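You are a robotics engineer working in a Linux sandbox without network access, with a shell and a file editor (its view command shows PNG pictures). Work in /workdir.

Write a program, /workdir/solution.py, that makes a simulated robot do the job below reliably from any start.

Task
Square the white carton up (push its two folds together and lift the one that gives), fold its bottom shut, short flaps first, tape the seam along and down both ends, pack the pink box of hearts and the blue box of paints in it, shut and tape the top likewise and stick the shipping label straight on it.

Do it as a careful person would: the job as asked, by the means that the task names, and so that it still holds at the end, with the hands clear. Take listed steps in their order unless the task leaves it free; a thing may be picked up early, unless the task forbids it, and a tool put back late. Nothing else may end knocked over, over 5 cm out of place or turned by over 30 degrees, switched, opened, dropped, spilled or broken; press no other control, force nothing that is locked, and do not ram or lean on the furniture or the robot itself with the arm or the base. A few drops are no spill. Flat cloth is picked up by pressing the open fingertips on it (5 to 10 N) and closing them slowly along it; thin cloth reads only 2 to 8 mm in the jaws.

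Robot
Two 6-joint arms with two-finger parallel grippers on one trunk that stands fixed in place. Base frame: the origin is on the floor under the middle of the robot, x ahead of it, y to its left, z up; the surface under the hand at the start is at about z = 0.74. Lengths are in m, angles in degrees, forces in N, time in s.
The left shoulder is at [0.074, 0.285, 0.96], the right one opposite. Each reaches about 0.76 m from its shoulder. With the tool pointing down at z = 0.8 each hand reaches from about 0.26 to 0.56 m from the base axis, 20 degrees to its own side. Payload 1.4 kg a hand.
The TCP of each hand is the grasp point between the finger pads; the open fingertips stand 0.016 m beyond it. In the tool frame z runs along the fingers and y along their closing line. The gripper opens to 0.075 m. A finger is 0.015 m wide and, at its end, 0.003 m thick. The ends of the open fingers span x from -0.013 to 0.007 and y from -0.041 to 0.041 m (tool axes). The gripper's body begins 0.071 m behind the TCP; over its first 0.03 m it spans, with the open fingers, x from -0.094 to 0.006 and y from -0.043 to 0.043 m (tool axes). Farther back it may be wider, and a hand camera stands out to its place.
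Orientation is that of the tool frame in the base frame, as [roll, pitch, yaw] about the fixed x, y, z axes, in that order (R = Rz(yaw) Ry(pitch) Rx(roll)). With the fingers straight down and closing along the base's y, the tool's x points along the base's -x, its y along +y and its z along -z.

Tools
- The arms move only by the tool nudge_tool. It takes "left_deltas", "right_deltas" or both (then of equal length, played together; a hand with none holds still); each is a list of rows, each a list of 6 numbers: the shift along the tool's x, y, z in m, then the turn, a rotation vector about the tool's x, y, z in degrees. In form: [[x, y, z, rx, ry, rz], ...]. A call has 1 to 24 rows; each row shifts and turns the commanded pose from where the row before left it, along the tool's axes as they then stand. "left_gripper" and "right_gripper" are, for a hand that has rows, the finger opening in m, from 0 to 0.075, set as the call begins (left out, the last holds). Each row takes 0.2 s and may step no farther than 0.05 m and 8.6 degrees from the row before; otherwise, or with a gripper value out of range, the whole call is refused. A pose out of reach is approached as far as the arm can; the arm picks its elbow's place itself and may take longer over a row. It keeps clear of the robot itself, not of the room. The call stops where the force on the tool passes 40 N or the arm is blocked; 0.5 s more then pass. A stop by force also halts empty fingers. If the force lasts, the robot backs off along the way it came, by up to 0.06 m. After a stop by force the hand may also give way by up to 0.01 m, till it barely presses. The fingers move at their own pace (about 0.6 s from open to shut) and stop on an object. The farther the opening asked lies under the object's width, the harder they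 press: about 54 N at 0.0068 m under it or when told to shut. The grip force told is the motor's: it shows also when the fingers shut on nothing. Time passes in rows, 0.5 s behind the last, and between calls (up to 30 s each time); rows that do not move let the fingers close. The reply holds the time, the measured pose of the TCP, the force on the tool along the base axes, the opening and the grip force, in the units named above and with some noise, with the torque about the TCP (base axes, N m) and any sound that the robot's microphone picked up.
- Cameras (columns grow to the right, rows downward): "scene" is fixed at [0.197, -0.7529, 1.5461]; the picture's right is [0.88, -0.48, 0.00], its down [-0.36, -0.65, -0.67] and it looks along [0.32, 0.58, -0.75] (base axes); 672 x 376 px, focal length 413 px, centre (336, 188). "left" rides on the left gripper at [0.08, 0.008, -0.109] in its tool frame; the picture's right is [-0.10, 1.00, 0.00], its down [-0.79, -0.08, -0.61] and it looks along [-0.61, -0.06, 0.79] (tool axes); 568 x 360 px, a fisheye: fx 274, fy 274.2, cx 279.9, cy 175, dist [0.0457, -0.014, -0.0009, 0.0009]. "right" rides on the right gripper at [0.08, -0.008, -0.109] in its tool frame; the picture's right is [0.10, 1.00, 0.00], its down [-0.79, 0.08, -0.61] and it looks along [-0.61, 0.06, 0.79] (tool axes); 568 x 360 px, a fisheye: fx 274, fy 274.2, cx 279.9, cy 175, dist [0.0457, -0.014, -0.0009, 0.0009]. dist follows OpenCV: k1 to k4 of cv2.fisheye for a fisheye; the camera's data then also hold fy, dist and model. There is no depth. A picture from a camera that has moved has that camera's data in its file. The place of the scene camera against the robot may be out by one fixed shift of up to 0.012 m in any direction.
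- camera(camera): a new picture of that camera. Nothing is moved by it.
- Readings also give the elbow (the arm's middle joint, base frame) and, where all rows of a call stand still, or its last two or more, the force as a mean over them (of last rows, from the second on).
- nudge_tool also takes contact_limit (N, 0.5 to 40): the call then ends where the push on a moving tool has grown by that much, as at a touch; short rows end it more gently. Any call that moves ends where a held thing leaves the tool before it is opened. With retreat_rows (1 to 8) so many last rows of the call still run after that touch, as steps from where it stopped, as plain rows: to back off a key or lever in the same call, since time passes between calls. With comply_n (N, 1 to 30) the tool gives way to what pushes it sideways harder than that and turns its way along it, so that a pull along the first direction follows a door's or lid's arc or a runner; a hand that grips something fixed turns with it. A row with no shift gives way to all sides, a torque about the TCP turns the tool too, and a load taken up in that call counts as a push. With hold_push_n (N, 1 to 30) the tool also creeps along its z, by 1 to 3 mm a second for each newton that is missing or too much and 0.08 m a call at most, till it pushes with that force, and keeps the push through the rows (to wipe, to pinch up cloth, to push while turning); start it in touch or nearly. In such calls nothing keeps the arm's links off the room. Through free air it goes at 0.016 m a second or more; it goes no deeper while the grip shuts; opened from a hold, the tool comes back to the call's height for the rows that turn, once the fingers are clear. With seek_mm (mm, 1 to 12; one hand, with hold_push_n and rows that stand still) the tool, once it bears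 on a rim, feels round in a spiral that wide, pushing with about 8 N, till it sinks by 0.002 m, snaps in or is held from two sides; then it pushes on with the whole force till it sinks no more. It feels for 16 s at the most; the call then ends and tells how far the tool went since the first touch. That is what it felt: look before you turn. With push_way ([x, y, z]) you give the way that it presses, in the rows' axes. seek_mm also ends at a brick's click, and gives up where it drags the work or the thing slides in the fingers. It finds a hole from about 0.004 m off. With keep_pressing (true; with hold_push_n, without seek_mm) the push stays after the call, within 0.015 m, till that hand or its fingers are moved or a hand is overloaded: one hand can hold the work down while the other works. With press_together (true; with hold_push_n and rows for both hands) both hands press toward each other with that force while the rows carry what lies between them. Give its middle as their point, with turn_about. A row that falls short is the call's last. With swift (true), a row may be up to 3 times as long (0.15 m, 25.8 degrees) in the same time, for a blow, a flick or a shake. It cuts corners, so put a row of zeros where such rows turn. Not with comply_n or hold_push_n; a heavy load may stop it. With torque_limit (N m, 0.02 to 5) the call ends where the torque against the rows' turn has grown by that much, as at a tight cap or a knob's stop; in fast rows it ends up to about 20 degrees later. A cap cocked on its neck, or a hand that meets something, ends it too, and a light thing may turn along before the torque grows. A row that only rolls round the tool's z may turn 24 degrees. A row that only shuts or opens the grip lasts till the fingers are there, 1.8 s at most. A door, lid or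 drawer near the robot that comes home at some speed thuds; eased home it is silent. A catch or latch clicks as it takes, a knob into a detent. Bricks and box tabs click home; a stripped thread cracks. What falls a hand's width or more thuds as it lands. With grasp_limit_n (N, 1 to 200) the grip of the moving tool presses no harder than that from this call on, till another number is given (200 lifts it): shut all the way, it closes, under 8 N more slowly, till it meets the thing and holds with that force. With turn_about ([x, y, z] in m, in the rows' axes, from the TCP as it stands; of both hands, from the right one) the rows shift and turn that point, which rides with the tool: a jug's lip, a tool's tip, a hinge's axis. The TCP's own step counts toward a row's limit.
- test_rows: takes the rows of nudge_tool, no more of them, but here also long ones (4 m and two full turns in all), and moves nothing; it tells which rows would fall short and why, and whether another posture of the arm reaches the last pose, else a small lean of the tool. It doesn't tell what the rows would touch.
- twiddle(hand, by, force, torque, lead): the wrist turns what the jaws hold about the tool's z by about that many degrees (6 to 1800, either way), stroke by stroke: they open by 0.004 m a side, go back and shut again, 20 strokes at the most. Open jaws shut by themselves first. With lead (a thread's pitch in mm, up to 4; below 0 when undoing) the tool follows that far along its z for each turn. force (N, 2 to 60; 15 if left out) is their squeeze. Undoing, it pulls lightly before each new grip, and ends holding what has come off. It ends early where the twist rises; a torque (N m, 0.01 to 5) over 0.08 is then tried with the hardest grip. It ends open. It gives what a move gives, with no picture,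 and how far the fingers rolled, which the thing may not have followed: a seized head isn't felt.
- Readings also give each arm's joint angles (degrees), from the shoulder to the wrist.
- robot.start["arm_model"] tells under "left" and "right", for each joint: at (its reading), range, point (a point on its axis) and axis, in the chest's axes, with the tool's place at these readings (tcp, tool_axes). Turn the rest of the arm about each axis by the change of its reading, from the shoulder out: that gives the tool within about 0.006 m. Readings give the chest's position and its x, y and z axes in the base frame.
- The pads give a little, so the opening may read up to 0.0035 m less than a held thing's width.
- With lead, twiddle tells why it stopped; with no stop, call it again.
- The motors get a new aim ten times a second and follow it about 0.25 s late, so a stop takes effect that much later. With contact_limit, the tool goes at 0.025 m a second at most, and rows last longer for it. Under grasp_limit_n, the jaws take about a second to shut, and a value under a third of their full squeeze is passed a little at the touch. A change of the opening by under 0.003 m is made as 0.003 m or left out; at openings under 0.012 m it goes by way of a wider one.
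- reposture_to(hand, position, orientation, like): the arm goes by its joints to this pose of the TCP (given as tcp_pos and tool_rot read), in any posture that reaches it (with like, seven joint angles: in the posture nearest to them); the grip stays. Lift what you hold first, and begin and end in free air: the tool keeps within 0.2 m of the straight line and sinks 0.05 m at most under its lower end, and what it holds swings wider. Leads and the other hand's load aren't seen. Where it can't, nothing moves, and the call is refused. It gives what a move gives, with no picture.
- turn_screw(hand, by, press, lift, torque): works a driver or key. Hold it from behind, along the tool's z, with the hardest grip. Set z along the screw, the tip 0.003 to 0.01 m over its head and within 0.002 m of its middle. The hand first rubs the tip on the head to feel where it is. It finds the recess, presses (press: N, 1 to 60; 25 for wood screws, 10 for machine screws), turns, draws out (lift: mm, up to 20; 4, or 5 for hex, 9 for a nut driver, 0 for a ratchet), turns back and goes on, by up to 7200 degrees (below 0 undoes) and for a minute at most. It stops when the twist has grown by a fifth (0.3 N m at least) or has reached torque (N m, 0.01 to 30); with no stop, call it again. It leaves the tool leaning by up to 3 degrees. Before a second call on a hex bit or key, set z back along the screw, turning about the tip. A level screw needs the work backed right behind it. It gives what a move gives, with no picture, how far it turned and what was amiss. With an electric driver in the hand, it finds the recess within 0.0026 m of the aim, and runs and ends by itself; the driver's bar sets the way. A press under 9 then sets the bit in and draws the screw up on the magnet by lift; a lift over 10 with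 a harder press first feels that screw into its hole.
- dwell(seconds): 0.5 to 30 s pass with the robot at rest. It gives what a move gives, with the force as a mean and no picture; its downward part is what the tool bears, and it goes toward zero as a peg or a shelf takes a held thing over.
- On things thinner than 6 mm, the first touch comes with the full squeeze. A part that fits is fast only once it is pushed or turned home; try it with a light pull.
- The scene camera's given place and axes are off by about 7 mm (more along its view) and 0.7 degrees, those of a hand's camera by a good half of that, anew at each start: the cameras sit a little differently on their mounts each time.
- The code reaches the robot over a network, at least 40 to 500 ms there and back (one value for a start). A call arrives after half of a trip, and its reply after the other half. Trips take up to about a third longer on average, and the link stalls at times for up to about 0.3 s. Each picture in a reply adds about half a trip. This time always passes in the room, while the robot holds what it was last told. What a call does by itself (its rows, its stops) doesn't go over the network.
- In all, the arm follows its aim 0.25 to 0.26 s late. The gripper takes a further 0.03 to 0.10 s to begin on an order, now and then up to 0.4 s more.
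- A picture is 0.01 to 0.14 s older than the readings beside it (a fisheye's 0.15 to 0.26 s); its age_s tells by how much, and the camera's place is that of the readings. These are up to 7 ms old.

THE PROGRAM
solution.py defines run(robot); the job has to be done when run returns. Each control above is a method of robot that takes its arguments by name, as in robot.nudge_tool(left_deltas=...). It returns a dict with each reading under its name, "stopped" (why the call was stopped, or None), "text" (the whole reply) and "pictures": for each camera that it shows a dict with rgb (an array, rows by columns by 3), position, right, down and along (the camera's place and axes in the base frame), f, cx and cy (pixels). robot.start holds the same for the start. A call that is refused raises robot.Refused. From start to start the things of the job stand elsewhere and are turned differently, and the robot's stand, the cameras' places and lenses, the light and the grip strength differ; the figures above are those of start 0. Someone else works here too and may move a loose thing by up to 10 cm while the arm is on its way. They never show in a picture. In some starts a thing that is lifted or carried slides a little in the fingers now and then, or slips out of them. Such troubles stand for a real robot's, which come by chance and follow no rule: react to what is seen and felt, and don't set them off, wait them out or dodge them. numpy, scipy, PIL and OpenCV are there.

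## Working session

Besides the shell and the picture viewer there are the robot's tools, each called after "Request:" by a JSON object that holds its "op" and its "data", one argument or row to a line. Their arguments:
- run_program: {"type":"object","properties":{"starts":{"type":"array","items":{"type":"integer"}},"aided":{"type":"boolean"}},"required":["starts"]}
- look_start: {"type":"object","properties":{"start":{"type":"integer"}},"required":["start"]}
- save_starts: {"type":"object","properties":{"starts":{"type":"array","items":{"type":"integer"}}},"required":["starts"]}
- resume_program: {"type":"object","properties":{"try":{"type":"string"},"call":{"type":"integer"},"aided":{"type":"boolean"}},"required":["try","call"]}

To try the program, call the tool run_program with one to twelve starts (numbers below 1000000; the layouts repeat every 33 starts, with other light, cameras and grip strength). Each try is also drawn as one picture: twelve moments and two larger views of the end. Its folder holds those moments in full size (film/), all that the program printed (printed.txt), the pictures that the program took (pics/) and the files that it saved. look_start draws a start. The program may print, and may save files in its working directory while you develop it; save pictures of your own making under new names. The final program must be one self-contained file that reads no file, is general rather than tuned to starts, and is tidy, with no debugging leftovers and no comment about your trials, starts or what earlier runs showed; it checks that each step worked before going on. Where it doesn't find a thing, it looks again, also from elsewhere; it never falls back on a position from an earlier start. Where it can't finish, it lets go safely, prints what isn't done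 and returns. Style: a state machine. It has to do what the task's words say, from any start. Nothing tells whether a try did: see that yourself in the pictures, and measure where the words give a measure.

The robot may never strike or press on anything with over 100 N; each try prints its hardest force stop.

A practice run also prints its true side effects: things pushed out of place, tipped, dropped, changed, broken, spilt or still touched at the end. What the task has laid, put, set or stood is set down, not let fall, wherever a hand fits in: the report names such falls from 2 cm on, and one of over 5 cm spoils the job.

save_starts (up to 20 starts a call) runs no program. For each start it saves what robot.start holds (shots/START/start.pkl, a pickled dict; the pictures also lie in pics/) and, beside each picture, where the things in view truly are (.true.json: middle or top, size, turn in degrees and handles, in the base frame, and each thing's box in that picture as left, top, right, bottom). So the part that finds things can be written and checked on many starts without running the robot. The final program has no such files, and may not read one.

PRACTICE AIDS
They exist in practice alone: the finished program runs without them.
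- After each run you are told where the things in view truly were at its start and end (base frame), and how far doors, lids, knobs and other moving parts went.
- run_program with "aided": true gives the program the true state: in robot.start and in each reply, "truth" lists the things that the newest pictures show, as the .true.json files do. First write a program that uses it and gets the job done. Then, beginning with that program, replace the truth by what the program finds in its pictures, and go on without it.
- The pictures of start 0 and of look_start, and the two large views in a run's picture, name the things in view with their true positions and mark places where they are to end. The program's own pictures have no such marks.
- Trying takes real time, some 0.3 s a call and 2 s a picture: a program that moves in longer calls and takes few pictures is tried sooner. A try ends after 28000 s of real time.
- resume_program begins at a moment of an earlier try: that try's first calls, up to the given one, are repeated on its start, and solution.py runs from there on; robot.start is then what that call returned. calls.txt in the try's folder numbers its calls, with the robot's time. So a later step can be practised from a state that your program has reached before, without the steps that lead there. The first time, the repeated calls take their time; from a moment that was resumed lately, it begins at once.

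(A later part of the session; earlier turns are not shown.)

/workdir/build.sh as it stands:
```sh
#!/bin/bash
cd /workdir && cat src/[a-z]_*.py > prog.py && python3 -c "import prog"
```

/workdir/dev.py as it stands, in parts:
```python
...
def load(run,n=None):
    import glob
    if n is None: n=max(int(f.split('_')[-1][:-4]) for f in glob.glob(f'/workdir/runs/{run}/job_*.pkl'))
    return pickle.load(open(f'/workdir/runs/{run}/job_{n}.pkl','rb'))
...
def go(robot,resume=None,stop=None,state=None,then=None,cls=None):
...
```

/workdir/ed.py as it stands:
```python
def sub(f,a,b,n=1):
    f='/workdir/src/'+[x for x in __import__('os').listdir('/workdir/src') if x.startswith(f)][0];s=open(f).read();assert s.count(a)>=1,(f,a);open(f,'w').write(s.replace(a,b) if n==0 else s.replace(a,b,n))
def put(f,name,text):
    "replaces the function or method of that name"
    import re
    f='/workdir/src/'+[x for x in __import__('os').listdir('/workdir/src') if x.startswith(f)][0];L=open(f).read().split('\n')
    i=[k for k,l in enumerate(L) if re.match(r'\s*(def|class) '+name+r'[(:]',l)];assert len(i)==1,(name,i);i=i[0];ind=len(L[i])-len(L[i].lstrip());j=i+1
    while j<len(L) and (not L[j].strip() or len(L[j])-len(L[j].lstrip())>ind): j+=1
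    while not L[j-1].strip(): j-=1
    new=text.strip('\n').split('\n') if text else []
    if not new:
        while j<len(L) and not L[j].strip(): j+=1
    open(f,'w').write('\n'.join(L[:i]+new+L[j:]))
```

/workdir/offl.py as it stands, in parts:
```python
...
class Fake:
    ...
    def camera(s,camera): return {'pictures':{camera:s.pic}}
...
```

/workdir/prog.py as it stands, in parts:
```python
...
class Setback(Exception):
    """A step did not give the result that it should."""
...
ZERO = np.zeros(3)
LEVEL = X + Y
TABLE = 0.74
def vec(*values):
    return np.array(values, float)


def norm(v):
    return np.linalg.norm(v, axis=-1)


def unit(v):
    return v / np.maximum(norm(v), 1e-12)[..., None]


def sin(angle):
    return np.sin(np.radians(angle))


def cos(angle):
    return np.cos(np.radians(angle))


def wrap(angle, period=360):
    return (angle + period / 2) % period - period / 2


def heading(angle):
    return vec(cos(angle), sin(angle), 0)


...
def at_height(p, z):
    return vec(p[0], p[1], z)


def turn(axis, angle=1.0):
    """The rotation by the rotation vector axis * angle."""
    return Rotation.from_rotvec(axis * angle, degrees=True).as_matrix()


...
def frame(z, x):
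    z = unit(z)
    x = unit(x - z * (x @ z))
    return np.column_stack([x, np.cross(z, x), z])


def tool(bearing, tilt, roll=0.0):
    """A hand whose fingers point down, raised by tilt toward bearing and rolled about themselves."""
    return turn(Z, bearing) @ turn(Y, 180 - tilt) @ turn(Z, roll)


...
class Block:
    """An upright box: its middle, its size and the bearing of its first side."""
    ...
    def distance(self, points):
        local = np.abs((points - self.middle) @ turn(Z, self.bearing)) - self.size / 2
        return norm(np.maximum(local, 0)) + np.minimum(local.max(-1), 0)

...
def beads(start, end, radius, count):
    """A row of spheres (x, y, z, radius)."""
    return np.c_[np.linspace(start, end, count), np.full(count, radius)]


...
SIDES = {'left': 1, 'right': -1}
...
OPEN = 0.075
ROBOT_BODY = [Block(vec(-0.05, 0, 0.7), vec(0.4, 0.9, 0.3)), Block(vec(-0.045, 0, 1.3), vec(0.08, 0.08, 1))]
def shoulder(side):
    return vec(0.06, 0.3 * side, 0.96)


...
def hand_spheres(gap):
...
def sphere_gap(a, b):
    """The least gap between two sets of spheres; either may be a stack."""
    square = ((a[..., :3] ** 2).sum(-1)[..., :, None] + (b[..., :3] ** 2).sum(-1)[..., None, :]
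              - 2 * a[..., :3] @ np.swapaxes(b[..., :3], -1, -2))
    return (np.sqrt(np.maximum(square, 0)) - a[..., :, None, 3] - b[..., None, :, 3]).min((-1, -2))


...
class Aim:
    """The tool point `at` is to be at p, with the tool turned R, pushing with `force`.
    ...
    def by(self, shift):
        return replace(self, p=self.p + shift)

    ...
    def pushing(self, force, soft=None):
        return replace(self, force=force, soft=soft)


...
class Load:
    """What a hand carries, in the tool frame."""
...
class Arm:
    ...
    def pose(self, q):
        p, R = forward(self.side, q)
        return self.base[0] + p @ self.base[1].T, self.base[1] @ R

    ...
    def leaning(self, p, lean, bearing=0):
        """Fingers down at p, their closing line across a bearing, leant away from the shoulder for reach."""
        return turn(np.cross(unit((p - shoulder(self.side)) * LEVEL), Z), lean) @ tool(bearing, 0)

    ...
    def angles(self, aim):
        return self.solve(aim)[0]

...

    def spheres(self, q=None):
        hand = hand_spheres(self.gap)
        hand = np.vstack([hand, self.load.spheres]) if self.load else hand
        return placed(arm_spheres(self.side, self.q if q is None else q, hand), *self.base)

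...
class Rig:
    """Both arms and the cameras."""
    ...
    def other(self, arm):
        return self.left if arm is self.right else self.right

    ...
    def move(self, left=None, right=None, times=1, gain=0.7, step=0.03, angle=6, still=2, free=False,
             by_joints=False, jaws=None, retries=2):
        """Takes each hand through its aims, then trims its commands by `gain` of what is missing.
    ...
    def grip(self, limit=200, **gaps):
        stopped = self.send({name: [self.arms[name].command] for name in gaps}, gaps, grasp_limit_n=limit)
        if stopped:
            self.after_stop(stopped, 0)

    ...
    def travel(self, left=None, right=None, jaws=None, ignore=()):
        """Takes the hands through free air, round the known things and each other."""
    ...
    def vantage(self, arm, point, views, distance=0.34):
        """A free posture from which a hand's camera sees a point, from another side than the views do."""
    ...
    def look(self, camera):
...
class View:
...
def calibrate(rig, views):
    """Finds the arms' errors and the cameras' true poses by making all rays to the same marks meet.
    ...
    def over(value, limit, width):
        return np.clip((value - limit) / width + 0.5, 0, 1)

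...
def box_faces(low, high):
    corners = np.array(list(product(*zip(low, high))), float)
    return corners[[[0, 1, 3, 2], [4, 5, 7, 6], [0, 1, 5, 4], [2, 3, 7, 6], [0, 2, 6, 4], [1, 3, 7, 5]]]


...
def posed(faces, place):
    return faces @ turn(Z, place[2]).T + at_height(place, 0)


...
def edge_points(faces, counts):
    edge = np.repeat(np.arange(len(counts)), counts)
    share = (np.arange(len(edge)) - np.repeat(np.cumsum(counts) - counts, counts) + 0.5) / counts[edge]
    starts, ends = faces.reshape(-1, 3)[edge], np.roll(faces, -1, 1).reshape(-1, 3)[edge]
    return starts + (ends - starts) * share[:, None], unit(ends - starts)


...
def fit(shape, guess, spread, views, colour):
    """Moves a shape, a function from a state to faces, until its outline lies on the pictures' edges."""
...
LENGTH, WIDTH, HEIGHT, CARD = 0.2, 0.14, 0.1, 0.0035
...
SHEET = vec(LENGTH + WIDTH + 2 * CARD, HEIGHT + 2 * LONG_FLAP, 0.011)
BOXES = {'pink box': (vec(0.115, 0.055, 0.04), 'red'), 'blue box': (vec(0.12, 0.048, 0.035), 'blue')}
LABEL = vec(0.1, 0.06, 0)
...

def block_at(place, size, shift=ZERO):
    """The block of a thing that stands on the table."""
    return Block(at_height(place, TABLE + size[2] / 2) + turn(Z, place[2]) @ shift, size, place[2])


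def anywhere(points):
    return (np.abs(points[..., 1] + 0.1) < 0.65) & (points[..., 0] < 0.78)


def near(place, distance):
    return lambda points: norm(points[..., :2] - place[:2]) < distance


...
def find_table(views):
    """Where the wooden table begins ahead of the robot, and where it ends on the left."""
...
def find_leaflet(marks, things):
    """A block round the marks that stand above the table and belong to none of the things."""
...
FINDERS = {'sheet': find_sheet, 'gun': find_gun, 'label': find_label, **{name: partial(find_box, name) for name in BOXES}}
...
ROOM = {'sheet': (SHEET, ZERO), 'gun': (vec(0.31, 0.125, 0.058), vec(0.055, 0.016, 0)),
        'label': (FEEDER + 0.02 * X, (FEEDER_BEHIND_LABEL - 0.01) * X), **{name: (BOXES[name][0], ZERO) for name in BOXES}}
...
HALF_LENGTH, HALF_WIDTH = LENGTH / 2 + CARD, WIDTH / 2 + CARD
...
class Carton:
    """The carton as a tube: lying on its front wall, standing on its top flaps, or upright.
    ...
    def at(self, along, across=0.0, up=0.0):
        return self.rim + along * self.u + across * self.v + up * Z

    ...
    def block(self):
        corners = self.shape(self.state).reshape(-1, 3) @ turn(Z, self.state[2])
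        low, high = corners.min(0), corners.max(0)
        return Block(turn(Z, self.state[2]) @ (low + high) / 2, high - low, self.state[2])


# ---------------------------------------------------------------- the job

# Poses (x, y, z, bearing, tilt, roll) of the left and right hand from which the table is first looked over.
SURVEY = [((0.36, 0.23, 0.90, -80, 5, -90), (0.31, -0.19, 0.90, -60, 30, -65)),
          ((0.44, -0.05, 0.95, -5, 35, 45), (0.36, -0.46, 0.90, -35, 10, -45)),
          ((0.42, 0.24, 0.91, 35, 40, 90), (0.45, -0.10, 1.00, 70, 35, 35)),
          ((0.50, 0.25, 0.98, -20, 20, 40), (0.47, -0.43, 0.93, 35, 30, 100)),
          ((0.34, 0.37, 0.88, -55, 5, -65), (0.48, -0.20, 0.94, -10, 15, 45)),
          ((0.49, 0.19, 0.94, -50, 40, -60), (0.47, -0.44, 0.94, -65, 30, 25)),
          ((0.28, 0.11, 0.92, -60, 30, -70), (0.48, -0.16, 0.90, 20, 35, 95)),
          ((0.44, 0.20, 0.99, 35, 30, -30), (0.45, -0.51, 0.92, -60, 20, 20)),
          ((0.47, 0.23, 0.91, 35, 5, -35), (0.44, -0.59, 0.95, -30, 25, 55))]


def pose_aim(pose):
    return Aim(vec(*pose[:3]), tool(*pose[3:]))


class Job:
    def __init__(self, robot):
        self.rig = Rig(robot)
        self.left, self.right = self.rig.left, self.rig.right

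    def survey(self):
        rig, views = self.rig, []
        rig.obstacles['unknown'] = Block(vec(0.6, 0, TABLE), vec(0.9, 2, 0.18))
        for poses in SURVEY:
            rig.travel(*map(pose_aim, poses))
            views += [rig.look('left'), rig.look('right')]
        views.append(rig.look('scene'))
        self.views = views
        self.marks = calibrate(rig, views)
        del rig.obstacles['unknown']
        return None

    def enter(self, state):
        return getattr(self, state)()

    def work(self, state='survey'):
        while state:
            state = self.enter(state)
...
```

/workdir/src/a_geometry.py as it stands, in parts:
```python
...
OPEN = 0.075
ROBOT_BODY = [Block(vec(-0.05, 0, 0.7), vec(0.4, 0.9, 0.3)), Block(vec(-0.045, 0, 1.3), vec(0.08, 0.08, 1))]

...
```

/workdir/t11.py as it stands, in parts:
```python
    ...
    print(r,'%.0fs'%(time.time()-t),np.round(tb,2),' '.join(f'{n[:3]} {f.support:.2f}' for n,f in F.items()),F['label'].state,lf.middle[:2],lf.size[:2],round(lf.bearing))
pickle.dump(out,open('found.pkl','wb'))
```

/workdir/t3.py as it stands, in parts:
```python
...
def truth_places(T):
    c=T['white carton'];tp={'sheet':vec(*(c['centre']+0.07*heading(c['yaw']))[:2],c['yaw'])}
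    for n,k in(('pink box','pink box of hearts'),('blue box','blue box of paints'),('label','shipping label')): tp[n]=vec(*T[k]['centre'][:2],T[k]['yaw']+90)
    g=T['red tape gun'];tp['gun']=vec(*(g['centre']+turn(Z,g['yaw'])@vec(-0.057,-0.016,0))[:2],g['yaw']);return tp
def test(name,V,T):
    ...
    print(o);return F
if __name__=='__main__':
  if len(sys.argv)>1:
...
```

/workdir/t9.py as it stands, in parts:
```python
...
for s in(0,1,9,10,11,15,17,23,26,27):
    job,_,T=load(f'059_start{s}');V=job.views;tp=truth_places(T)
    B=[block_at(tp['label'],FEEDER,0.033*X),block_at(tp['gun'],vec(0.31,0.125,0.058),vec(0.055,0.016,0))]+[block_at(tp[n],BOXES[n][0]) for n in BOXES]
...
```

```bash
cd /workdir; cat > src/g_scene.py <<'E'


# ---------------------------------------------------------------- what is where

# Poses (x, y, z, bearing, tilt, roll) of the left and right hand from which the table is first looked over.
SURVEY = [((0.36, 0.23, 0.90, -80, 5, -90), (0.31, -0.19, 0.90, -60, 30, -65)),
          ((0.44, -0.05, 0.95, -5, 35, 45), (0.36, -0.46, 0.90, -35, 10, -45)),
          ((0.42, 0.24, 0.91, 35, 40, 90), (0.45, -0.10, 1.00, 70, 35, 35)),
          ((0.50, 0.25, 0.98, -20, 20, 40), (0.47, -0.43, 0.93, 35, 30, 100)),
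          ((0.34, 0.37, 0.88, -55, 5, -65), (0.48, -0.20, 0.94, -10, 15, 45)),
          ((0.49, 0.19, 0.94, -50, 40, -60), (0.47, -0.44, 0.94, -65, 30, 25)),
          ((0.28, 0.11, 0.92, -60, 30, -70), (0.48, -0.16, 0.90, 20, 35, 95)),
          ((0.44, 0.20, 0.99, 35, 30, -30), (0.45, -0.51, 0.92, -60, 20, 20)),
          ((0.47, 0.23, 0.91, 35, 5, -35), (0.44, -0.59, 0.95, -30, 25, 55))]
WELL_SEEN = 0.6


def pose_aim(pose):
    return Aim(vec(*pose[:3]), tool(*pose[3:]))


class Scene:
    """Where the things were last seen, and the ways to look for them."""

    def __init__(self, rig):
        self.rig = rig
        self.places = {}
        self.carton = None
        self.front = self.left_end = None

    def note(self, name, place):
        self.places[name] = place
        self.rig.obstacles[name] = block_at(place, *ROOM[name])

    def note_carton(self, carton):
        self.carton = carton
        self.rig.obstacles['carton'] = carton.block()

    def forget(self, name):
        self.rig.obstacles.pop(name, None)

    def room(self, points, ignore=()):
        """How far points are from the robot's body and from the things on the table."""
        blocks = [block for name, block in self.rig.obstacles.items() if name not in ('table', *ignore)]
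        return np.min([block.distance(points) for block in blocks + ROBOT_BODY], 0)

    def survey(self):
        rig, views = self.rig, []
        rig.obstacles['unknown'] = Block(vec(0.6, 0, TABLE), vec(0.9, 2, 0.18))
        for poses in SURVEY:
            rig.travel(*map(pose_aim, poses))
            views += [rig.look('left'), rig.look('right')]
        views.append(rig.look('scene'))
        marks = calibrate(rig, views)
        self.front, self.left_end = find_table(views)
        for name in FINDERS:
            self.find(name, rig.arms.values(), views=views)
        self.forget('unknown')
        rig.obstacles['leaflet'] = find_leaflet(marks, [rig.obstacles[name] for name in FINDERS])

    def pictures(self, point):
        return [self.rig.look(camera) for camera in ['scene'] + [name for name, arm in self.rig.arms.items()
                                                                 if arm.faces(point)]]

    def look_again(self, arm, point, views):
        self.rig.travel(**{arm.name: self.rig.vantage(arm, point, views)})
        return views + [self.rig.look(arm.name)]

    def find(self, name, free=(), views=None):
        """Finds a loose thing, first near where it was. Free hands go to look from elsewhere if need be."""
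        last, free = self.places.get(name), list(free)
        views = views or self.pictures(at_height(last, TABLE))

        def allowed(points, reach):
            inside = anywhere(points) if last is None else near(last, reach)(points)
            return inside & ~near(self.places['gun'], 0.14)(points) if name in BOXES else inside

        for attempt in range(5):
            found = FINDERS[name](views, partial(allowed, reach=0.13 + 0.1 * attempt))
            if found.support > WELL_SEEN and found.doubt[:2].max() < 0.0015:
                self.note(name, found.state)
                return found.state
            if not free:
                break
            centre = found.state if last is None or attempt % 2 else last
            views = self.look_again(free[attempt % len(free)], at_height(centre, TABLE), views)
        raise Setback(f'the {name} was not found')

    def measure(self, expected, spread, free=(), others=(), doubt=0.0012):
        """Fits the carton to new pictures, starting from how it is expected and from other guesses."""
        free, middle = list(free), expected.rim - 0.04 * Z
        views = self.pictures(middle)
        for attempt in range(4):
            fits = [fit(expected.shape, guess, spread, views, 'white') for guess in (expected.state, *others)]
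            found = max(fits, key=lambda each: each.support)
            if found.support > WELL_SEEN and found.doubt[:2].max() < doubt:
                self.note_carton(replace(expected, state=found.state))
                return self.carton
            if not free:
                break
            views = self.look_again(free[attempt % len(free)], middle, views)
        raise Setback('the carton is not as expected')
E
cat > src/h_boxes.py <<'E'


# ---------------------------------------------------------------- moving the boxes

BOX_GRIP = 15
HOVER = 0.04


def outline(size):
    """Points round a footprint."""
    faces = box_faces((*-size[:2] / 2, 0), (*size[:2] / 2, TABLE + 0.01))[-1:]
    return edge_points(faces, np.full(4, 8))[0]


def box_grasp(name, place, flip, tilt, lean=0, offset=0.0):
    """The jaws across a box, tilted along it and leant across it, off its middle toward the hand's camera."""
    top = at_height(place, TABLE + BOXES[name][0][2] - 0.004) - offset * heading(place[2] + flip)
    return Aim(top, turn(Z, place[2] + flip) @ turn(X, lean) @ tool(0, tilt), ZERO)


class Boxes:
    """Takes the boxes out of the way, and later into the carton, with the left hand."""

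    def __init__(self, scene):
        self.scene, self.rig, self.arm = scene, scene.rig, scene.rig.left

    def grasp_cost(self, name, grasp):
        margin = self.arm.margin(grasp, grasp.by(0.06 * Z))
        if margin < 3:
            return np.inf
        spheres = self.arm.spheres(self.arm.angles(grasp), OPEN)
        room = (self.scene.room(spheres[:, :3], (name, 'sheet')) - spheres[:, 3]).min()
        return max(12 - margin, 0) / 10 + 200 * max(0.008 - room, 0)

    def best_grasp(self, name, place, flip, tilt, offset=0.0):
        grasps = [(abs(lean) / 10, box_grasp(name, place, flip, tilt, lean, offset)) for lean in (0, -8, 8, -18, 18)]
        return min(((cost + self.grasp_cost(name, grasp), grasp) for cost, grasp in grasps), key=lambda pair: pair[0])

    def intrusion(self, name, place, keep_out):
        """How far a box at this place reaches into a block, beyond the table, or too near other things."""
        points = posed(outline(BOXES[name][0]), place)
        return max(-keep_out.distance(points).min(), self.scene.front + 0.015 - points[:, 0].min(),
                   points[:, 1].max() - self.scene.left_end + 0.005, 0.025 - self.scene.room(points, [name]).min())

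    def plan_shift(self, name, keep_out):
        """Grasps that take a box from its place to a handy one outside a block."""
        place = self.scene.places[name]

        def spot_cost(spot):
            reach = norm((spot - shoulder(1))[:2])
            return (60 * max(self.intrusion(name, spot, keep_out), 0) + 12 * max(reach - 0.42, 0.2 - reach, 0)
                    + spot[0] + spot[1] + abs(spot[2] + 60) / 300)

        spots = [vec(*spot) for spot in product(np.arange(self.scene.front + 0.04, 0.6, 0.02),
                                                np.arange(0.18, 0.44, 0.016), range(-90, 1, 18))]
        plans, spots = [], sorted(spots, key=spot_cost)[:30:3]
        for flip, tilt in product((0, 180), range(-20, 51, 10)):
            cost, grasp = self.best_grasp(name, place, flip, tilt)
            for spot, spot_flip in product(spots, (0, 180)) if np.isfinite(cost) else ():
                release_cost, release = self.best_grasp(name, spot, spot_flip, tilt)
                plans.append((cost + release_cost + abs(tilt) / 40 + 2 * spot_cost(spot), grasp, release, spot))
        if not plans or not np.isfinite(min(plan[0] for plan in plans)):
            raise Setback(f'the {name} is out of reach')
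        return min(plans, key=lambda plan: plan[0])[1:]

    def pick(self, name, planner):
        """Takes a box by the grasp that a planner gives first, once the box is seen to lie under the hand."""
        rig, (size, _) = self.rig, BOXES[name]
        for _ in range(4):
            place, plan = self.scene.places[name], planner()
            rig.travel(left=plan[0].by(HOVER * Z), jaws={'left': OPEN})
            shift = self.scene.find(name, [self.arm]) - place
            if norm(shift[:2]) < 0.012 and abs(wrap(shift[2], 180)) < 6 and self.arm.aim.p[2] < TABLE + 0.1:
                break
        else:
            raise Setback(f'the {name} does not keep still')
        grasp = plan[0].by(shift * LEVEL)
        rig.move(left=grasp.by(0.025 * Z))
        rig.move(left=grasp, times=2)
        rig.grip(BOX_GRIP, left=0)
        if abs(self.arm.gap - size[1]) > 0.007:
            raise Setback(f'the {name} is not in the jaws')
        middle = at_height(self.scene.places[name], TABLE + size[2] / 2)
        ends = [(middle + along * heading(place[2]) - self.arm.p) @ self.arm.R for along in (-0.042, 0.042)]
        self.arm.load = Load(0.7, np.mean(ends, 0), beads(*ends, 0.024, 5))
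        self.scene.forget(name)
        rig.move(left=grasp.by(0.055 * Z), free=True)
        return plan

    def shift(self, name, keep_out):
        _, release, spot = self.pick(name, lambda: self.plan_shift(name, keep_out))
        self.rig.travel(left=release.by(0.055 * Z))
        self.rig.move(left=release.by(0.012 * Z))
        self.rig.move(left=release.by(-0.002 * Z), gain=0)
        self.arm.load = None
        self.rig.grip(left=OPEN)
        self.rig.move(left=release.by(0.06 * Z), free=True)
        self.scene.note(name, spot)
        self.scene.find(name, [self.arm])
E
cat > src/i_opening.py <<'E'


# ---------------------------------------------------------------- opening and moving the carton

SHEET_PRESS = 7
FOLD_TOUCH = vec(-0.016, 0, 0.009)  # where the slanted edge of the fingers meets a fold
SPAN = WIDTH + CARD / 2


def in_step(*poses):
    """Ways for both hands, from poses of both."""
    return {name: [pose[name] for pose in poses] for name in SIDES}


def clamp(middle, u, dip, splay, roll, out=0.0, force=0.0):
    """Both shut hands point at the end walls, splayed toward a direction that dips below the horizontal."""
    aims, toward = {}, cos(dip) * np.cross(Z, u) - sin(dip) * Z
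    for name, side in SIDES.items():
        inward = side * u
        R = frame(cos(splay) * inward + sin(splay) * toward, toward) @ turn(Z, -side * roll)
        aims[name] = Aim(middle - (HALF_LENGTH + out) * inward, R, force=force * (inward + 0.05 * Z))
    return aims


class Handling:
    """Slides, opens, stands up and turns over the carton."""

    def __init__(self, scene):
        self.scene, self.rig = scene, scene.rig
        self.left, self.right = self.rig.left, self.rig.right

    def depth_of_work(self, size, y):
        """How far ahead a footprint lies best: well on the table and clear of the feeder."""
        def cost(x):
            room = self.scene.room(posed(outline(size), vec(x, y, 0)), ('sheet', 'carton', 'gun', *BOXES)).min()
            return abs(x - max(0.43, self.scene.front + 0.11)) + 5 * max(0.012 - room, 0)

        return min(np.arange(0.34, 0.48, 0.005), key=cost)

    def sheet_goal(self):
        return vec(self.depth_of_work(vec(SHEET[1], 0.46), -0.02), -0.075, -90)

    def presses(self, arm, points):
        """Fingertips on the sheet at these points, as upright as the arm's reach allows, or None."""
        for lean in (5, 11, 17, 22):
            aims = [Aim(point, arm.leaning(point, lean)) for point in points]
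            if arm.margin(*aims, aims[0].by(0.03 * Z)) > 8 and min(p[0] for p in points) > self.scene.front + 0.02:
                return aims
        return None

    def stroke(self, start, end):
        """Ways for the hands that take the sheet from one place to another; one hand cannot turn it."""
        places = np.linspace(start, end, 4)

        def way(arm, offset):
            return self.presses(arm, [at_height(place, TABLE + 0.009) + turn(Z, place[2] - start[2]) @ offset
                                      for place in places])

        across = 0.09 * heading(90 - (end[2] - start[2]) / 2)
        ways = {name: way(arm, arm.side * across) for name, arm in self.rig.arms.items()}
        if all(ways.values()):
            return ways
        for lead, (name, arm) in product((0, 0.04, 0.08), self.rig.arms.items()) if end[2] == start[2] else ():
            aims = way(arm, lead * unit((end - start) * LEVEL))
            if aims:
                return {name: aims}
        return None

    def next_stroke(self, goal):
        start = self.scene.places['sheet']
        points = outline(SHEET)

        def cost(end):
            way = np.array([posed(points, place) for place in np.linspace(start, end, 7)])
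            room = self.scene.room(way, ['sheet']).min(1)
            return (abs(wrap(end[2] - goal[2])) / 100 + norm((end - goal)[:2])
                    + 30 * np.maximum(min(0.012, room[0]) - room, 0).max())

        turning = np.clip(wrap(goal[2] - start[2]), -45, 45)
        ends = [vec(goal[0] + dx, goal[1] + dy, start[2] + share * turning) for dx, dy, share in
                product(np.arange(-0.06, 0.07, 0.03), np.arange(-0.12, 0.07, 0.03), (1, 0.5, 0))]
        for end in sorted(ends, key=cost):
            ways = self.stroke(start, end)
            if ways:
                return ways, end
        raise Setback('the flat carton is out of reach')

    def slide_sheet(self, goal):
        rig, start = self.rig, self.scene.places['sheet']
        ways, end = self.next_stroke(goal)
        rig.travel(**{name: ways[name][0].by(0.03 * Z) if name in ways else rest(name) for name in SIDES},
                   jaws=dict.fromkeys(SIDES, 0))
        if not self.still_at('sheet', start, 0.02):
            return
        pressed = {name: [aim.pushing(-SHEET_PRESS * Z) for aim in way] for name, way in ways.items()}
        rig.move(**{name: way[0].by(0.012 * Z) for name, way in ways.items()})
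        rig.move(**{name: way[0] for name, way in pressed.items()}, gain=0)
        rig.move(**pressed, gain=0, step=0.015, still=4)
        rig.move(**{name: [way[-1], way[-1].by(0.06 * Z)] for name, way in ways.items()}, free=True)
        self.scene.note('sheet', end)
        self.scene.find('sheet', rig.arms.values())

    def still_at(self, name, place, tolerance):
        """Whether a thing lies where it was, seen without taking a hand away."""
        aims = [arm.aim for arm in self.rig.arms.values()]
        shift = self.scene.find(name, self.rig.arms.values()) - place
        stayed = all(arm.aim is aim for arm, aim in zip(self.rig.arms.values(), aims))
        return stayed and norm(shift[:2]) < tolerance and abs(wrap(shift[2])) < 300 * tolerance

    def stop(self, carton, out=0.0, up=0.0, push=0.0):
        """The left fingertips on the table beside the left fold."""
        p = at_height(carton.at(-HALF_LENGTH - 0.008 - out), TABLE + up)
        return Aim(p, tool(carton.state[2], 38, -90), force=push * carton.u - 8 * Z * (up == 0))

    def lift_fold(self):
        """Pushes the two folds together and lifts the right one."""
        rig = self.rig

        def fold(angle, push=0.0, out=0.0):
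            outward = cos(angle) * flat.u + sin(angle) * Z
            crease = at_height(flat.at(HALF_LENGTH - CARD / 2), TABLE + 0.006)
            return Aim(crease + (SPAN + out) * outward, tool(flat.state[2] + 180, 20), FOLD_TOUCH, -push * outward,
                       outward if push else None)

        for _ in range(3):
            place = self.scene.places['sheet']
            flat = Carton('lying', np.r_[place - (SPAN / 2) * heading(place[2]), 2, np.zeros(4)])
            rig.travel(self.stop(flat, 0.008, 0.04), fold(0, out=0.016).by(0.04 * Z), jaws={'left': 0, 'right': 0.06})
            if self.still_at('sheet', place, 0.006):
                break
        else:
            raise Setback('the flat carton does not keep still')
        rig.move(self.stop(flat, 0.004, 0.012), fold(0, out=0.016).by(0.012 * Z))
        rig.move(self.stop(flat), fold(0, out=0.01), gain=0.4)
        for push in (5, 18):
            rig.move(self.stop(flat, push=push - 2), fold(0, push), gain=0.4)
        for angle, push in ((4, 18), (9, 18), (16, 17), (26, 14), (40, 9), (55, 5), (70, 3)):
            rig.move(self.stop(flat, push=(push - 2) * cos(angle)), fold(angle, push), gain=0.4, step=0.01)
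        rig.move(right=[fold(55, out=0.005), fold(38, out=0.01), fold(30, out=0.06)], free=True)
        self.scene.forget('sheet')
        flat.state[3] = 40
        return flat
E
python3 - <<'E'
from ed import *
sub('b','''    def spheres(self, q=None):
        hand = hand_spheres(self.gap)''','''    def spheres(self, q=None, gap=None):
        hand = hand_spheres(self.gap if gap is None else gap)''')
sub('g','''class Scene:''','''def rest(name):
    """Where a hand waits, out of the way of the other."""
    return pose_aim((0.36, 0.34 * SIDES[name], 0.95, 0, 15, 0))


class Scene:''')
open('src/z_job.py','w').write('''

# ---------------------------------------------------------------- the job

class Job:
    """The state machine. Each state is a method that does a step, checks it and names the next state."""

    def __init__(self, robot):
        self.rig = Rig(robot)
        self.left, self.right = self.rig.left, self.rig.right
        self.scene = Scene(self.rig)
        self.boxes, self.handling = Boxes(self.scene), Handling(self.scene)

    def survey(self):
        self.scene.survey()
        return 'clear_work_place'

    def work_place(self):
        return Block(vec(self.handling.sheet_goal()[0], -0.05, TABLE), vec(0.3, 0.63, 0.3))

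    def clear_work_place(self):
        keep_out = self.work_place()
        in_the_way = [name for name in BOXES
                      if keep_out.distance(posed(outline(BOXES[name][0]), self.scene.places[name])).min() < -0.012]
        if not in_the_way:
            return 'place_sheet'
        self.rig.travel(right=rest('right'))
        self.boxes.shift(max(in_the_way, key=lambda name: self.scene.places[name][1]), keep_out)
        return 'clear_work_place'

    def place_sheet(self):
        goal = self.handling.sheet_goal()
        off = self.scene.places['sheet'] - goal
        if -0.03 < off[0] < 0.01 and abs(off[1]) < 0.025 and abs(wrap(off[2])) < 6:
            return 'open_sheet'
        self.handling.slide_sheet(goal)
        return 'place_sheet'

    def open_sheet(self):
        expected = self.handling.lift_fold()
        self.scene.measure(expected, (0.008, 0.008, 3, 10, 0.1, 0.1, 0.1, 0.1), [self.right])
        return 'square_up'

    def enter(self, state):
        return getattr(self, state)()

    def work(self, state='survey'):
        while state:
            state = self.enter(state)


def run(robot):
    Job(robot).work()
''')
E
./build.sh; cat > dryrun.py <<'E'
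"kinematic dry run over true layouts"
from prog import *
import prog,pickle,lay,sys,time
np.set_printoptions(precision=3,suppress=True,linewidth=200)
F=pickle.load(open('found.pkl','rb'))
def layout(s):
    k=[r for r in F if r.endswith(f'start{s}')]
    if k: return F[k[0]]
    T=lay.load(s);c=T['white carton'];tp={'sheet':vec(*(c['centre']+0.07*heading(c['yaw']))[:2],c['yaw'])}
    for n,k in(('pink box','pink box of hearts'),('blue box','blue box of paints'),('label','shipping label')): tp[n]=vec(*T[k]['centre'][:2],T[k]['yaw']+90)
    g=T.get('red tape gun') or dict(centre=[c['centre'][0]+0.05,c['centre'][1]-0.35,0],yaw=10)
    tp['gun']=vec(*(g['centre']+turn(Z,g['yaw'])@vec(-0.057,-0.016,0))[:2],g['yaw'])
    fr=min(0.35,tp['label'][0]-0.36)
    return tp,(fr,min(0.54,tp['label'][1]+0.35)),Block(vec(fr+0.5,-0.2,TABLE),vec(0.14,0.44,0.54))
class Dry(Rig):
    worst=[]
    def send(s,poses,jaws,**k):
        for n in poses:
            a=s.arms[n];a.q=a.angles(a.aim);a.p,a.R=a.pose(a.q);a.command=a.reading=(a.p,a.R)
        for n,g in jaws.items(): s.arms[n].gap=max(g,0.05 if k.get('grasp_limit_n')==BOX_GRIP else 0)
        import traceback
        fr=[f for f in traceback.extract_stack() if f.filename.endswith('prog.py') and f.name not in('send','move','travel','grip')][-1]
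        for n in poses:
            a=s.arms[n];sp=a.spheres()[6:];o={k:(b.distance(sp[:,:3])-sp[:,3]).min() for k,b in s.obstacles.items() if k not in('carton','sheet')}
            o['table']+=0.012;o['arm']=sphere_gap(a.spheres(),s.other(a).spheres())-0.02
            s.log.append((f'{fr.name}:{fr.lineno}',n[0],a.margin(a.aim),o))
def make(s):
    class R: start=pickle.load(open(f'shots/{s}/start.pkl','rb'))
    job=Job(R);job.rig.__class__=Dry;job.rig.log=[];tp,tb,lf=layout(s);sc=job.scene;sc.front,sc.left_end=tb
    for n,p in tp.items(): sc.note(n,p)
    job.rig.obstacles['leaflet']=lf
    sc.find=lambda n,*a,**k: sc.places[n]
    def measure(e,*a,**k): sc.note_carton(e);return e
    sc.measure=measure
    return job
def report(job,skip=()):
    L=job.rig.log;m=min(L,key=lambda l:l[2]);o=f'margin {m[2]:.0f} {m[1]} {m[0]}'
    for k in sorted({k for l in L for k in l[3]}):
        c=[l for l in L if k in l[3] and not any(l[0].startswith(a) and k.startswith(b) for a,b in skip)]
        if not c: continue
        m=min(c,key=lambda l:l[3][k])
        if m[3][k]<0.006: o+=f' | {k} {m[3][k]*1e3:.0f} {m[1]} {m[0]}'
    return o
if __name__=='__main__':
  for s in map(int,sys.argv[2:]) if sys.argv[2:] else range(33):
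    job=make(s);st='clear_work_place';seq=[];t=time.time()
    try:
        while st!=sys.argv[1] and len(seq)<60: seq.append(st);st=job.enter(st)
    except Setback as e: print('SETBACK',st,e)
    P=job.scene.places
    print(s,'%.0fs'%(time.time()-t),seq.count('clear_work_place')-1,seq.count('place_sheet')-1,np.round([job.scene.front,job.scene.left_end],2),*(P[k].round(2) for k in('sheet','pink box','blue box')),report(job,[('pick','pink'),('pick','blue')]))
E
python3 dryrun.py square_up
```

```text
0 6s 2 2 [0.2  0.39] [  0.33  -0.08 -90.  ] [  0.4    0.32 -90.  ] [  0.28   0.32 -36.  ] margin 25 r lift_fold:1492 | table 3 l shift:1348
1 6s 2 1 [0.2  0.49] [  0.43  -0.08 -90.  ] [  0.28   0.34 -54.  ] [  0.24   0.2  -90.  ] margin 12 l slide_sheet:1444 | table 3 l shift:1348
2 4s 2 2 [0.25 0.35] [  0.38  -0.08 -90.  ] [0.49 0.31 0.  ] [0.33 0.29 0.  ] margin 15 l pick:1341 | table 3 l shift:1348
3 6s 2 1 [0.23 0.52] [  0.41  -0.08 -90.  ] [  0.39   0.34 -54.  ] [  0.29   0.34 -72.  ] margin 11 l slide_sheet:1444 | table 4 l shift:1348
4 5s 2 1 [0.26 0.54] [  0.43  -0.08 -90.  ] [  0.42   0.34 -54.  ] [  0.32   0.34 -72.  ] margin 19 l slide_sheet:1444 | table 3 l shift:1348
5 9s 2 56 [0.15 0.52] [  0.43  -0.1  -90.  ] [  0.25   0.36 -54.  ] [  0.23   0.18 -72.  ] margin 10 l slide_sheet:1452 | table 3 l shift:1348
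6 4s 2 1 [0.19 0.36] [  0.34  -0.08 -90.  ] [  0.43   0.31 -18.  ] [  0.27   0.31 -18.  ] margin 15 l slide_sheet:1444 | table 4 l shift:1348
7 5s 2 2 [0.25 0.42] [  0.39  -0.08 -90.  ] [  0.41   0.34 -54.  ] [  0.31   0.34 -72.  ] margin 20 l pick:1341 | table 3 l shift:1348
8 5s 2 1 [0.28 0.52] [  0.43  -0.08 -90.  ] [  0.44   0.34 -54.  ] [  0.34   0.34 -72.  ] margin 14 l pick:1341 | table 3 l shift:1348
9 6s 2 1 [0.3  0.54] [  0.43  -0.08 -90.  ] [  0.36   0.4  -72.  ] [  0.46   0.36 -72.  ] margin 14 l slide_sheet:1444 | table 4 l shift:1348
10 4s 1 1 [0.29 0.54] [  0.43  -0.08 -90.  ] [  0.45   0.44 -54.  ] [  0.43   0.33 136.48] margin 11 l slide_sheet:1444 | table 4 r lift_fold:1489
11 4s 1 1 [0.25 0.54] [  0.39  -0.08 -90.  ] [  0.31   0.34 -72.  ] [  0.42   0.39 121.68] margin 25 r lift_fold:1492 | table 4 r lift_fold:1487
12 6s 2 1 [0.22 0.52] [  0.4   -0.08 -90.  ] [  0.38   0.34 -54.  ] [  0.28   0.34 -72.  ] margin 18 l slide_sheet:1444 | table 4 l shift:1348
13 5s 2 1 [0.27 0.4 ] [  0.43  -0.08 -90.  ] [  0.47   0.32 -90.  ] [  0.35   0.32 -36.  ] margin 8 l slide_sheet:1444 | table 3 l shift:1348
14 5s 2 2 [0.32 0.52] [  0.44  -0.08 -90.  ] [  0.46   0.36 -72.  ] [  0.38   0.34 -72.  ] margin 9 l slide_sheet:1452 | table 3 l shift:1348
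15 4s 2 2 [0.34 0.4 ] [  0.46  -0.08 -90.  ] [  0.54   0.32 -90.  ] [  0.42   0.32 -36.  ] margin 17 l shift:1351 | table 3 l shift:1348
16 5s 2 1 [0.28 0.42] [  0.43  -0.08 -90.  ] [  0.34   0.34 -72.  ] [  0.44   0.34 -54.  ] margin 12 l pick:1325 | table 3 l shift:1348
17 2s 1 1 [0.34 0.49] [  0.45  -0.08 -90.  ] [  0.4    0.34 -72.  ] [  0.71   0.01 100.74] margin 13 l slide_sheet:1444 | table 4 r lift_fold:1487
18 5s 2 1 [0.25 0.49] [  0.43  -0.08 -90.  ] [  0.41   0.34 -54.  ] [  0.31   0.34 -72.  ] margin 10 l slide_sheet:1444 | table 3 l shift:1348
19 5s 2 1 [0.18 0.47] [  0.36  -0.08 -90.  ] [  0.36   0.34 -54.  ] [  0.26   0.34 -54.  ] margin 11 l slide_sheet:1444 | table 4 l shift:1348
20 4s 2 1 [0.35 0.39] [  0.46  -0.08 -90.  ] [  0.55   0.32 -90.  ] [  0.43   0.32 -36.  ] margin 13 l pick:1341 | table 4 l shift:1348Traceback (most recent call last):
  File "/workdir/dryrun.py", line 46, in <module>
    job=make(s);st='clear_work_place';seq=[];t=time.time()
  File "/workdir/dryrun.py", line 29, in make
    job=Job(R);job.rig.__class__=Dry;job.rig.log=[];tp,tb,lf=layout(s);sc=job.scene;sc.front,sc.left_end=tb
                                                             ~~~~~~^^^
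  File "/workdir/dryrun.py", line 9, in layout
    T=lay.load(s);c=T['white carton'];tp={'sheet':vec(*(c['centre']+0.07*heading(c['yaw']))[:2],c['yaw'])}
                    ~^^^^^^^^^^^^^^^^
KeyError: 'white carton'
```

```bash
cd /workdir; python3 - <<'E'
from ed import *
put('e','block_at','''def block_at(place, size, shift=ZERO):
    """The block of a thing that stands on the table, reaching down into it."""
    return Block(at_height(place, TABLE + size[2] - 0.2) + turn(Z, place[2]) @ shift, at_height(size, 0.4), place[2])''')
sub('h','''    faces = box_faces((*-size[:2] / 2, 0), (*size[:2] / 2, TABLE + 0.01))[-1:]
    return edge_points(faces, np.full(4, 8))[0]''','''    faces = box_faces((*-size[:2] / 2, 0), (*size[:2] / 2, TABLE - 0.1))[-1:]
    return np.vstack([faces[0], edge_points(faces, np.full(4, 7))[0]])''')
sub('a','Block(vec(-0.05, 0, 0.7), vec(0.4, 0.9, 0.3))','Block(vec(-0.05, 0, 0.45), vec(0.4, 0.9, 0.8))')
sub('z','vec(0.3, 0.63, 0.3)','vec(0.3, 0.63, 1)')
E
sed -i "s/c=T\['white carton'\];tp/c=T.get('white carton') or dict(centre=[0.47,-0.12,0],yaw=-100);tp/" dryrun.py; ./build.sh; python3 dryrun.py square_up 0 5 21 22 23 24 25 26 27 28 29 30 31 32 | cut -c1-170
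cat > solution.py <<'E'
import sys; sys.path.insert(0,'/workdir')
from dev import *
def run(robot): go(robot,stop='square_up')
E
```

```text
0 6s 2 2 [0.2  0.39] [  0.36  -0.08 -90.  ] [  0.4    0.32 -90.  ] [  0.28   0.32 -36.  ] margin 25 r lift_fold:1492 | table 3 l shift:1348
5 6s 2 1 [0.15 0.52] [  0.34  -0.08 -90.  ] [  0.35   0.36 -54.  ] [  0.25   0.36 -54.  ] margin 25 r lift_fold:1492 | table 3 l shift:1348
21 3s 1 1 [0.32 0.5 ] [  0.44  -0.08 -90.  ] [  0.4    0.42 -54.  ] [  0.44   0.3  175.  ] margin 8 l slide_sheet:1444 | table 4 r lift_fold:1489
22 5s 2 1 [0.24 0.43] [  0.42  -0.08 -90.  ] [  0.4    0.34 -54.  ] [  0.3    0.34 -72.  ] margin 24 l pick:1341 | table 3 l shift:1348
23 5s 2 2 [0.3  0.34] [  0.43  -0.08 -90.  ] [0.52 0.29 0.  ] [0.38 0.29 0.  ] margin 15 l shift:1351 | table 4 l shift:1348
24 4s 2 1 [0.31 0.42] [  0.43  -0.08 -95.  ] [  0.47   0.34 -54.  ] [  0.37   0.34 -72.  ] margin 13 l pick:1341 | table 3 l shift:1348
25 6s 2 1 [0.2  0.46] [  0.35  -0.08 -90.  ] [  0.38   0.34 -54.  ] [  0.28   0.34 -54.  ] margin 16 l slide_sheet:1444 | table 4 l shift:1348
26 5s 2 2 [0.3 0.5] [  0.4   -0.08 -90.  ] [  0.44   0.36 -72.  ] [  0.36   0.34 -72.  ] margin 25 r lift_fold:1492 | table 3 l shift:1348
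27 4s 2 2 [0.19 0.38] [  0.37  -0.08 -90.  ] [  0.41   0.32 -36.  ] [  0.27   0.32 -36.  ] margin 12 l slide_sheet:1444 | table 4 l shift:1348
28 4s 2 1 [0.31 0.42] [  0.43  -0.08 -90.  ] [  0.47   0.34 -54.  ] [  0.37   0.34 -72.  ] margin 16 l pick:1341 | table 3 l shift:1348
29 5s 2 2 [0.29 0.45] [  0.43  -0.08 -90.  ] [  0.45   0.34 -54.  ] [  0.35   0.34 -72.  ] margin 25 l slide_sheet:1452 | table 3 l shift:1348
30 6s 2 1 [0.22 0.52] [  0.39  -0.08 -90.  ] [  0.38   0.34 -54.  ] [  0.28   0.34 -72.  ] margin 12 l slide_sheet:1444 | table 3 l shift:1348
31 5s 2 1 [0.2  0.46] [  0.35  -0.08 -94.  ] [  0.36   0.34 -54.  ] [  0.26   0.34 -72.  ] margin 18 l slide_sheet:1444 | table 3 l shift:1348
32 4s 2 1 [0.28 0.42] [  0.43  -0.08 -90.  ] [  0.44   0.34 -54.  ] [  0.34   0.34 -72.  ] margin 17 l pick:1341 | table 3 l shift:1348
```

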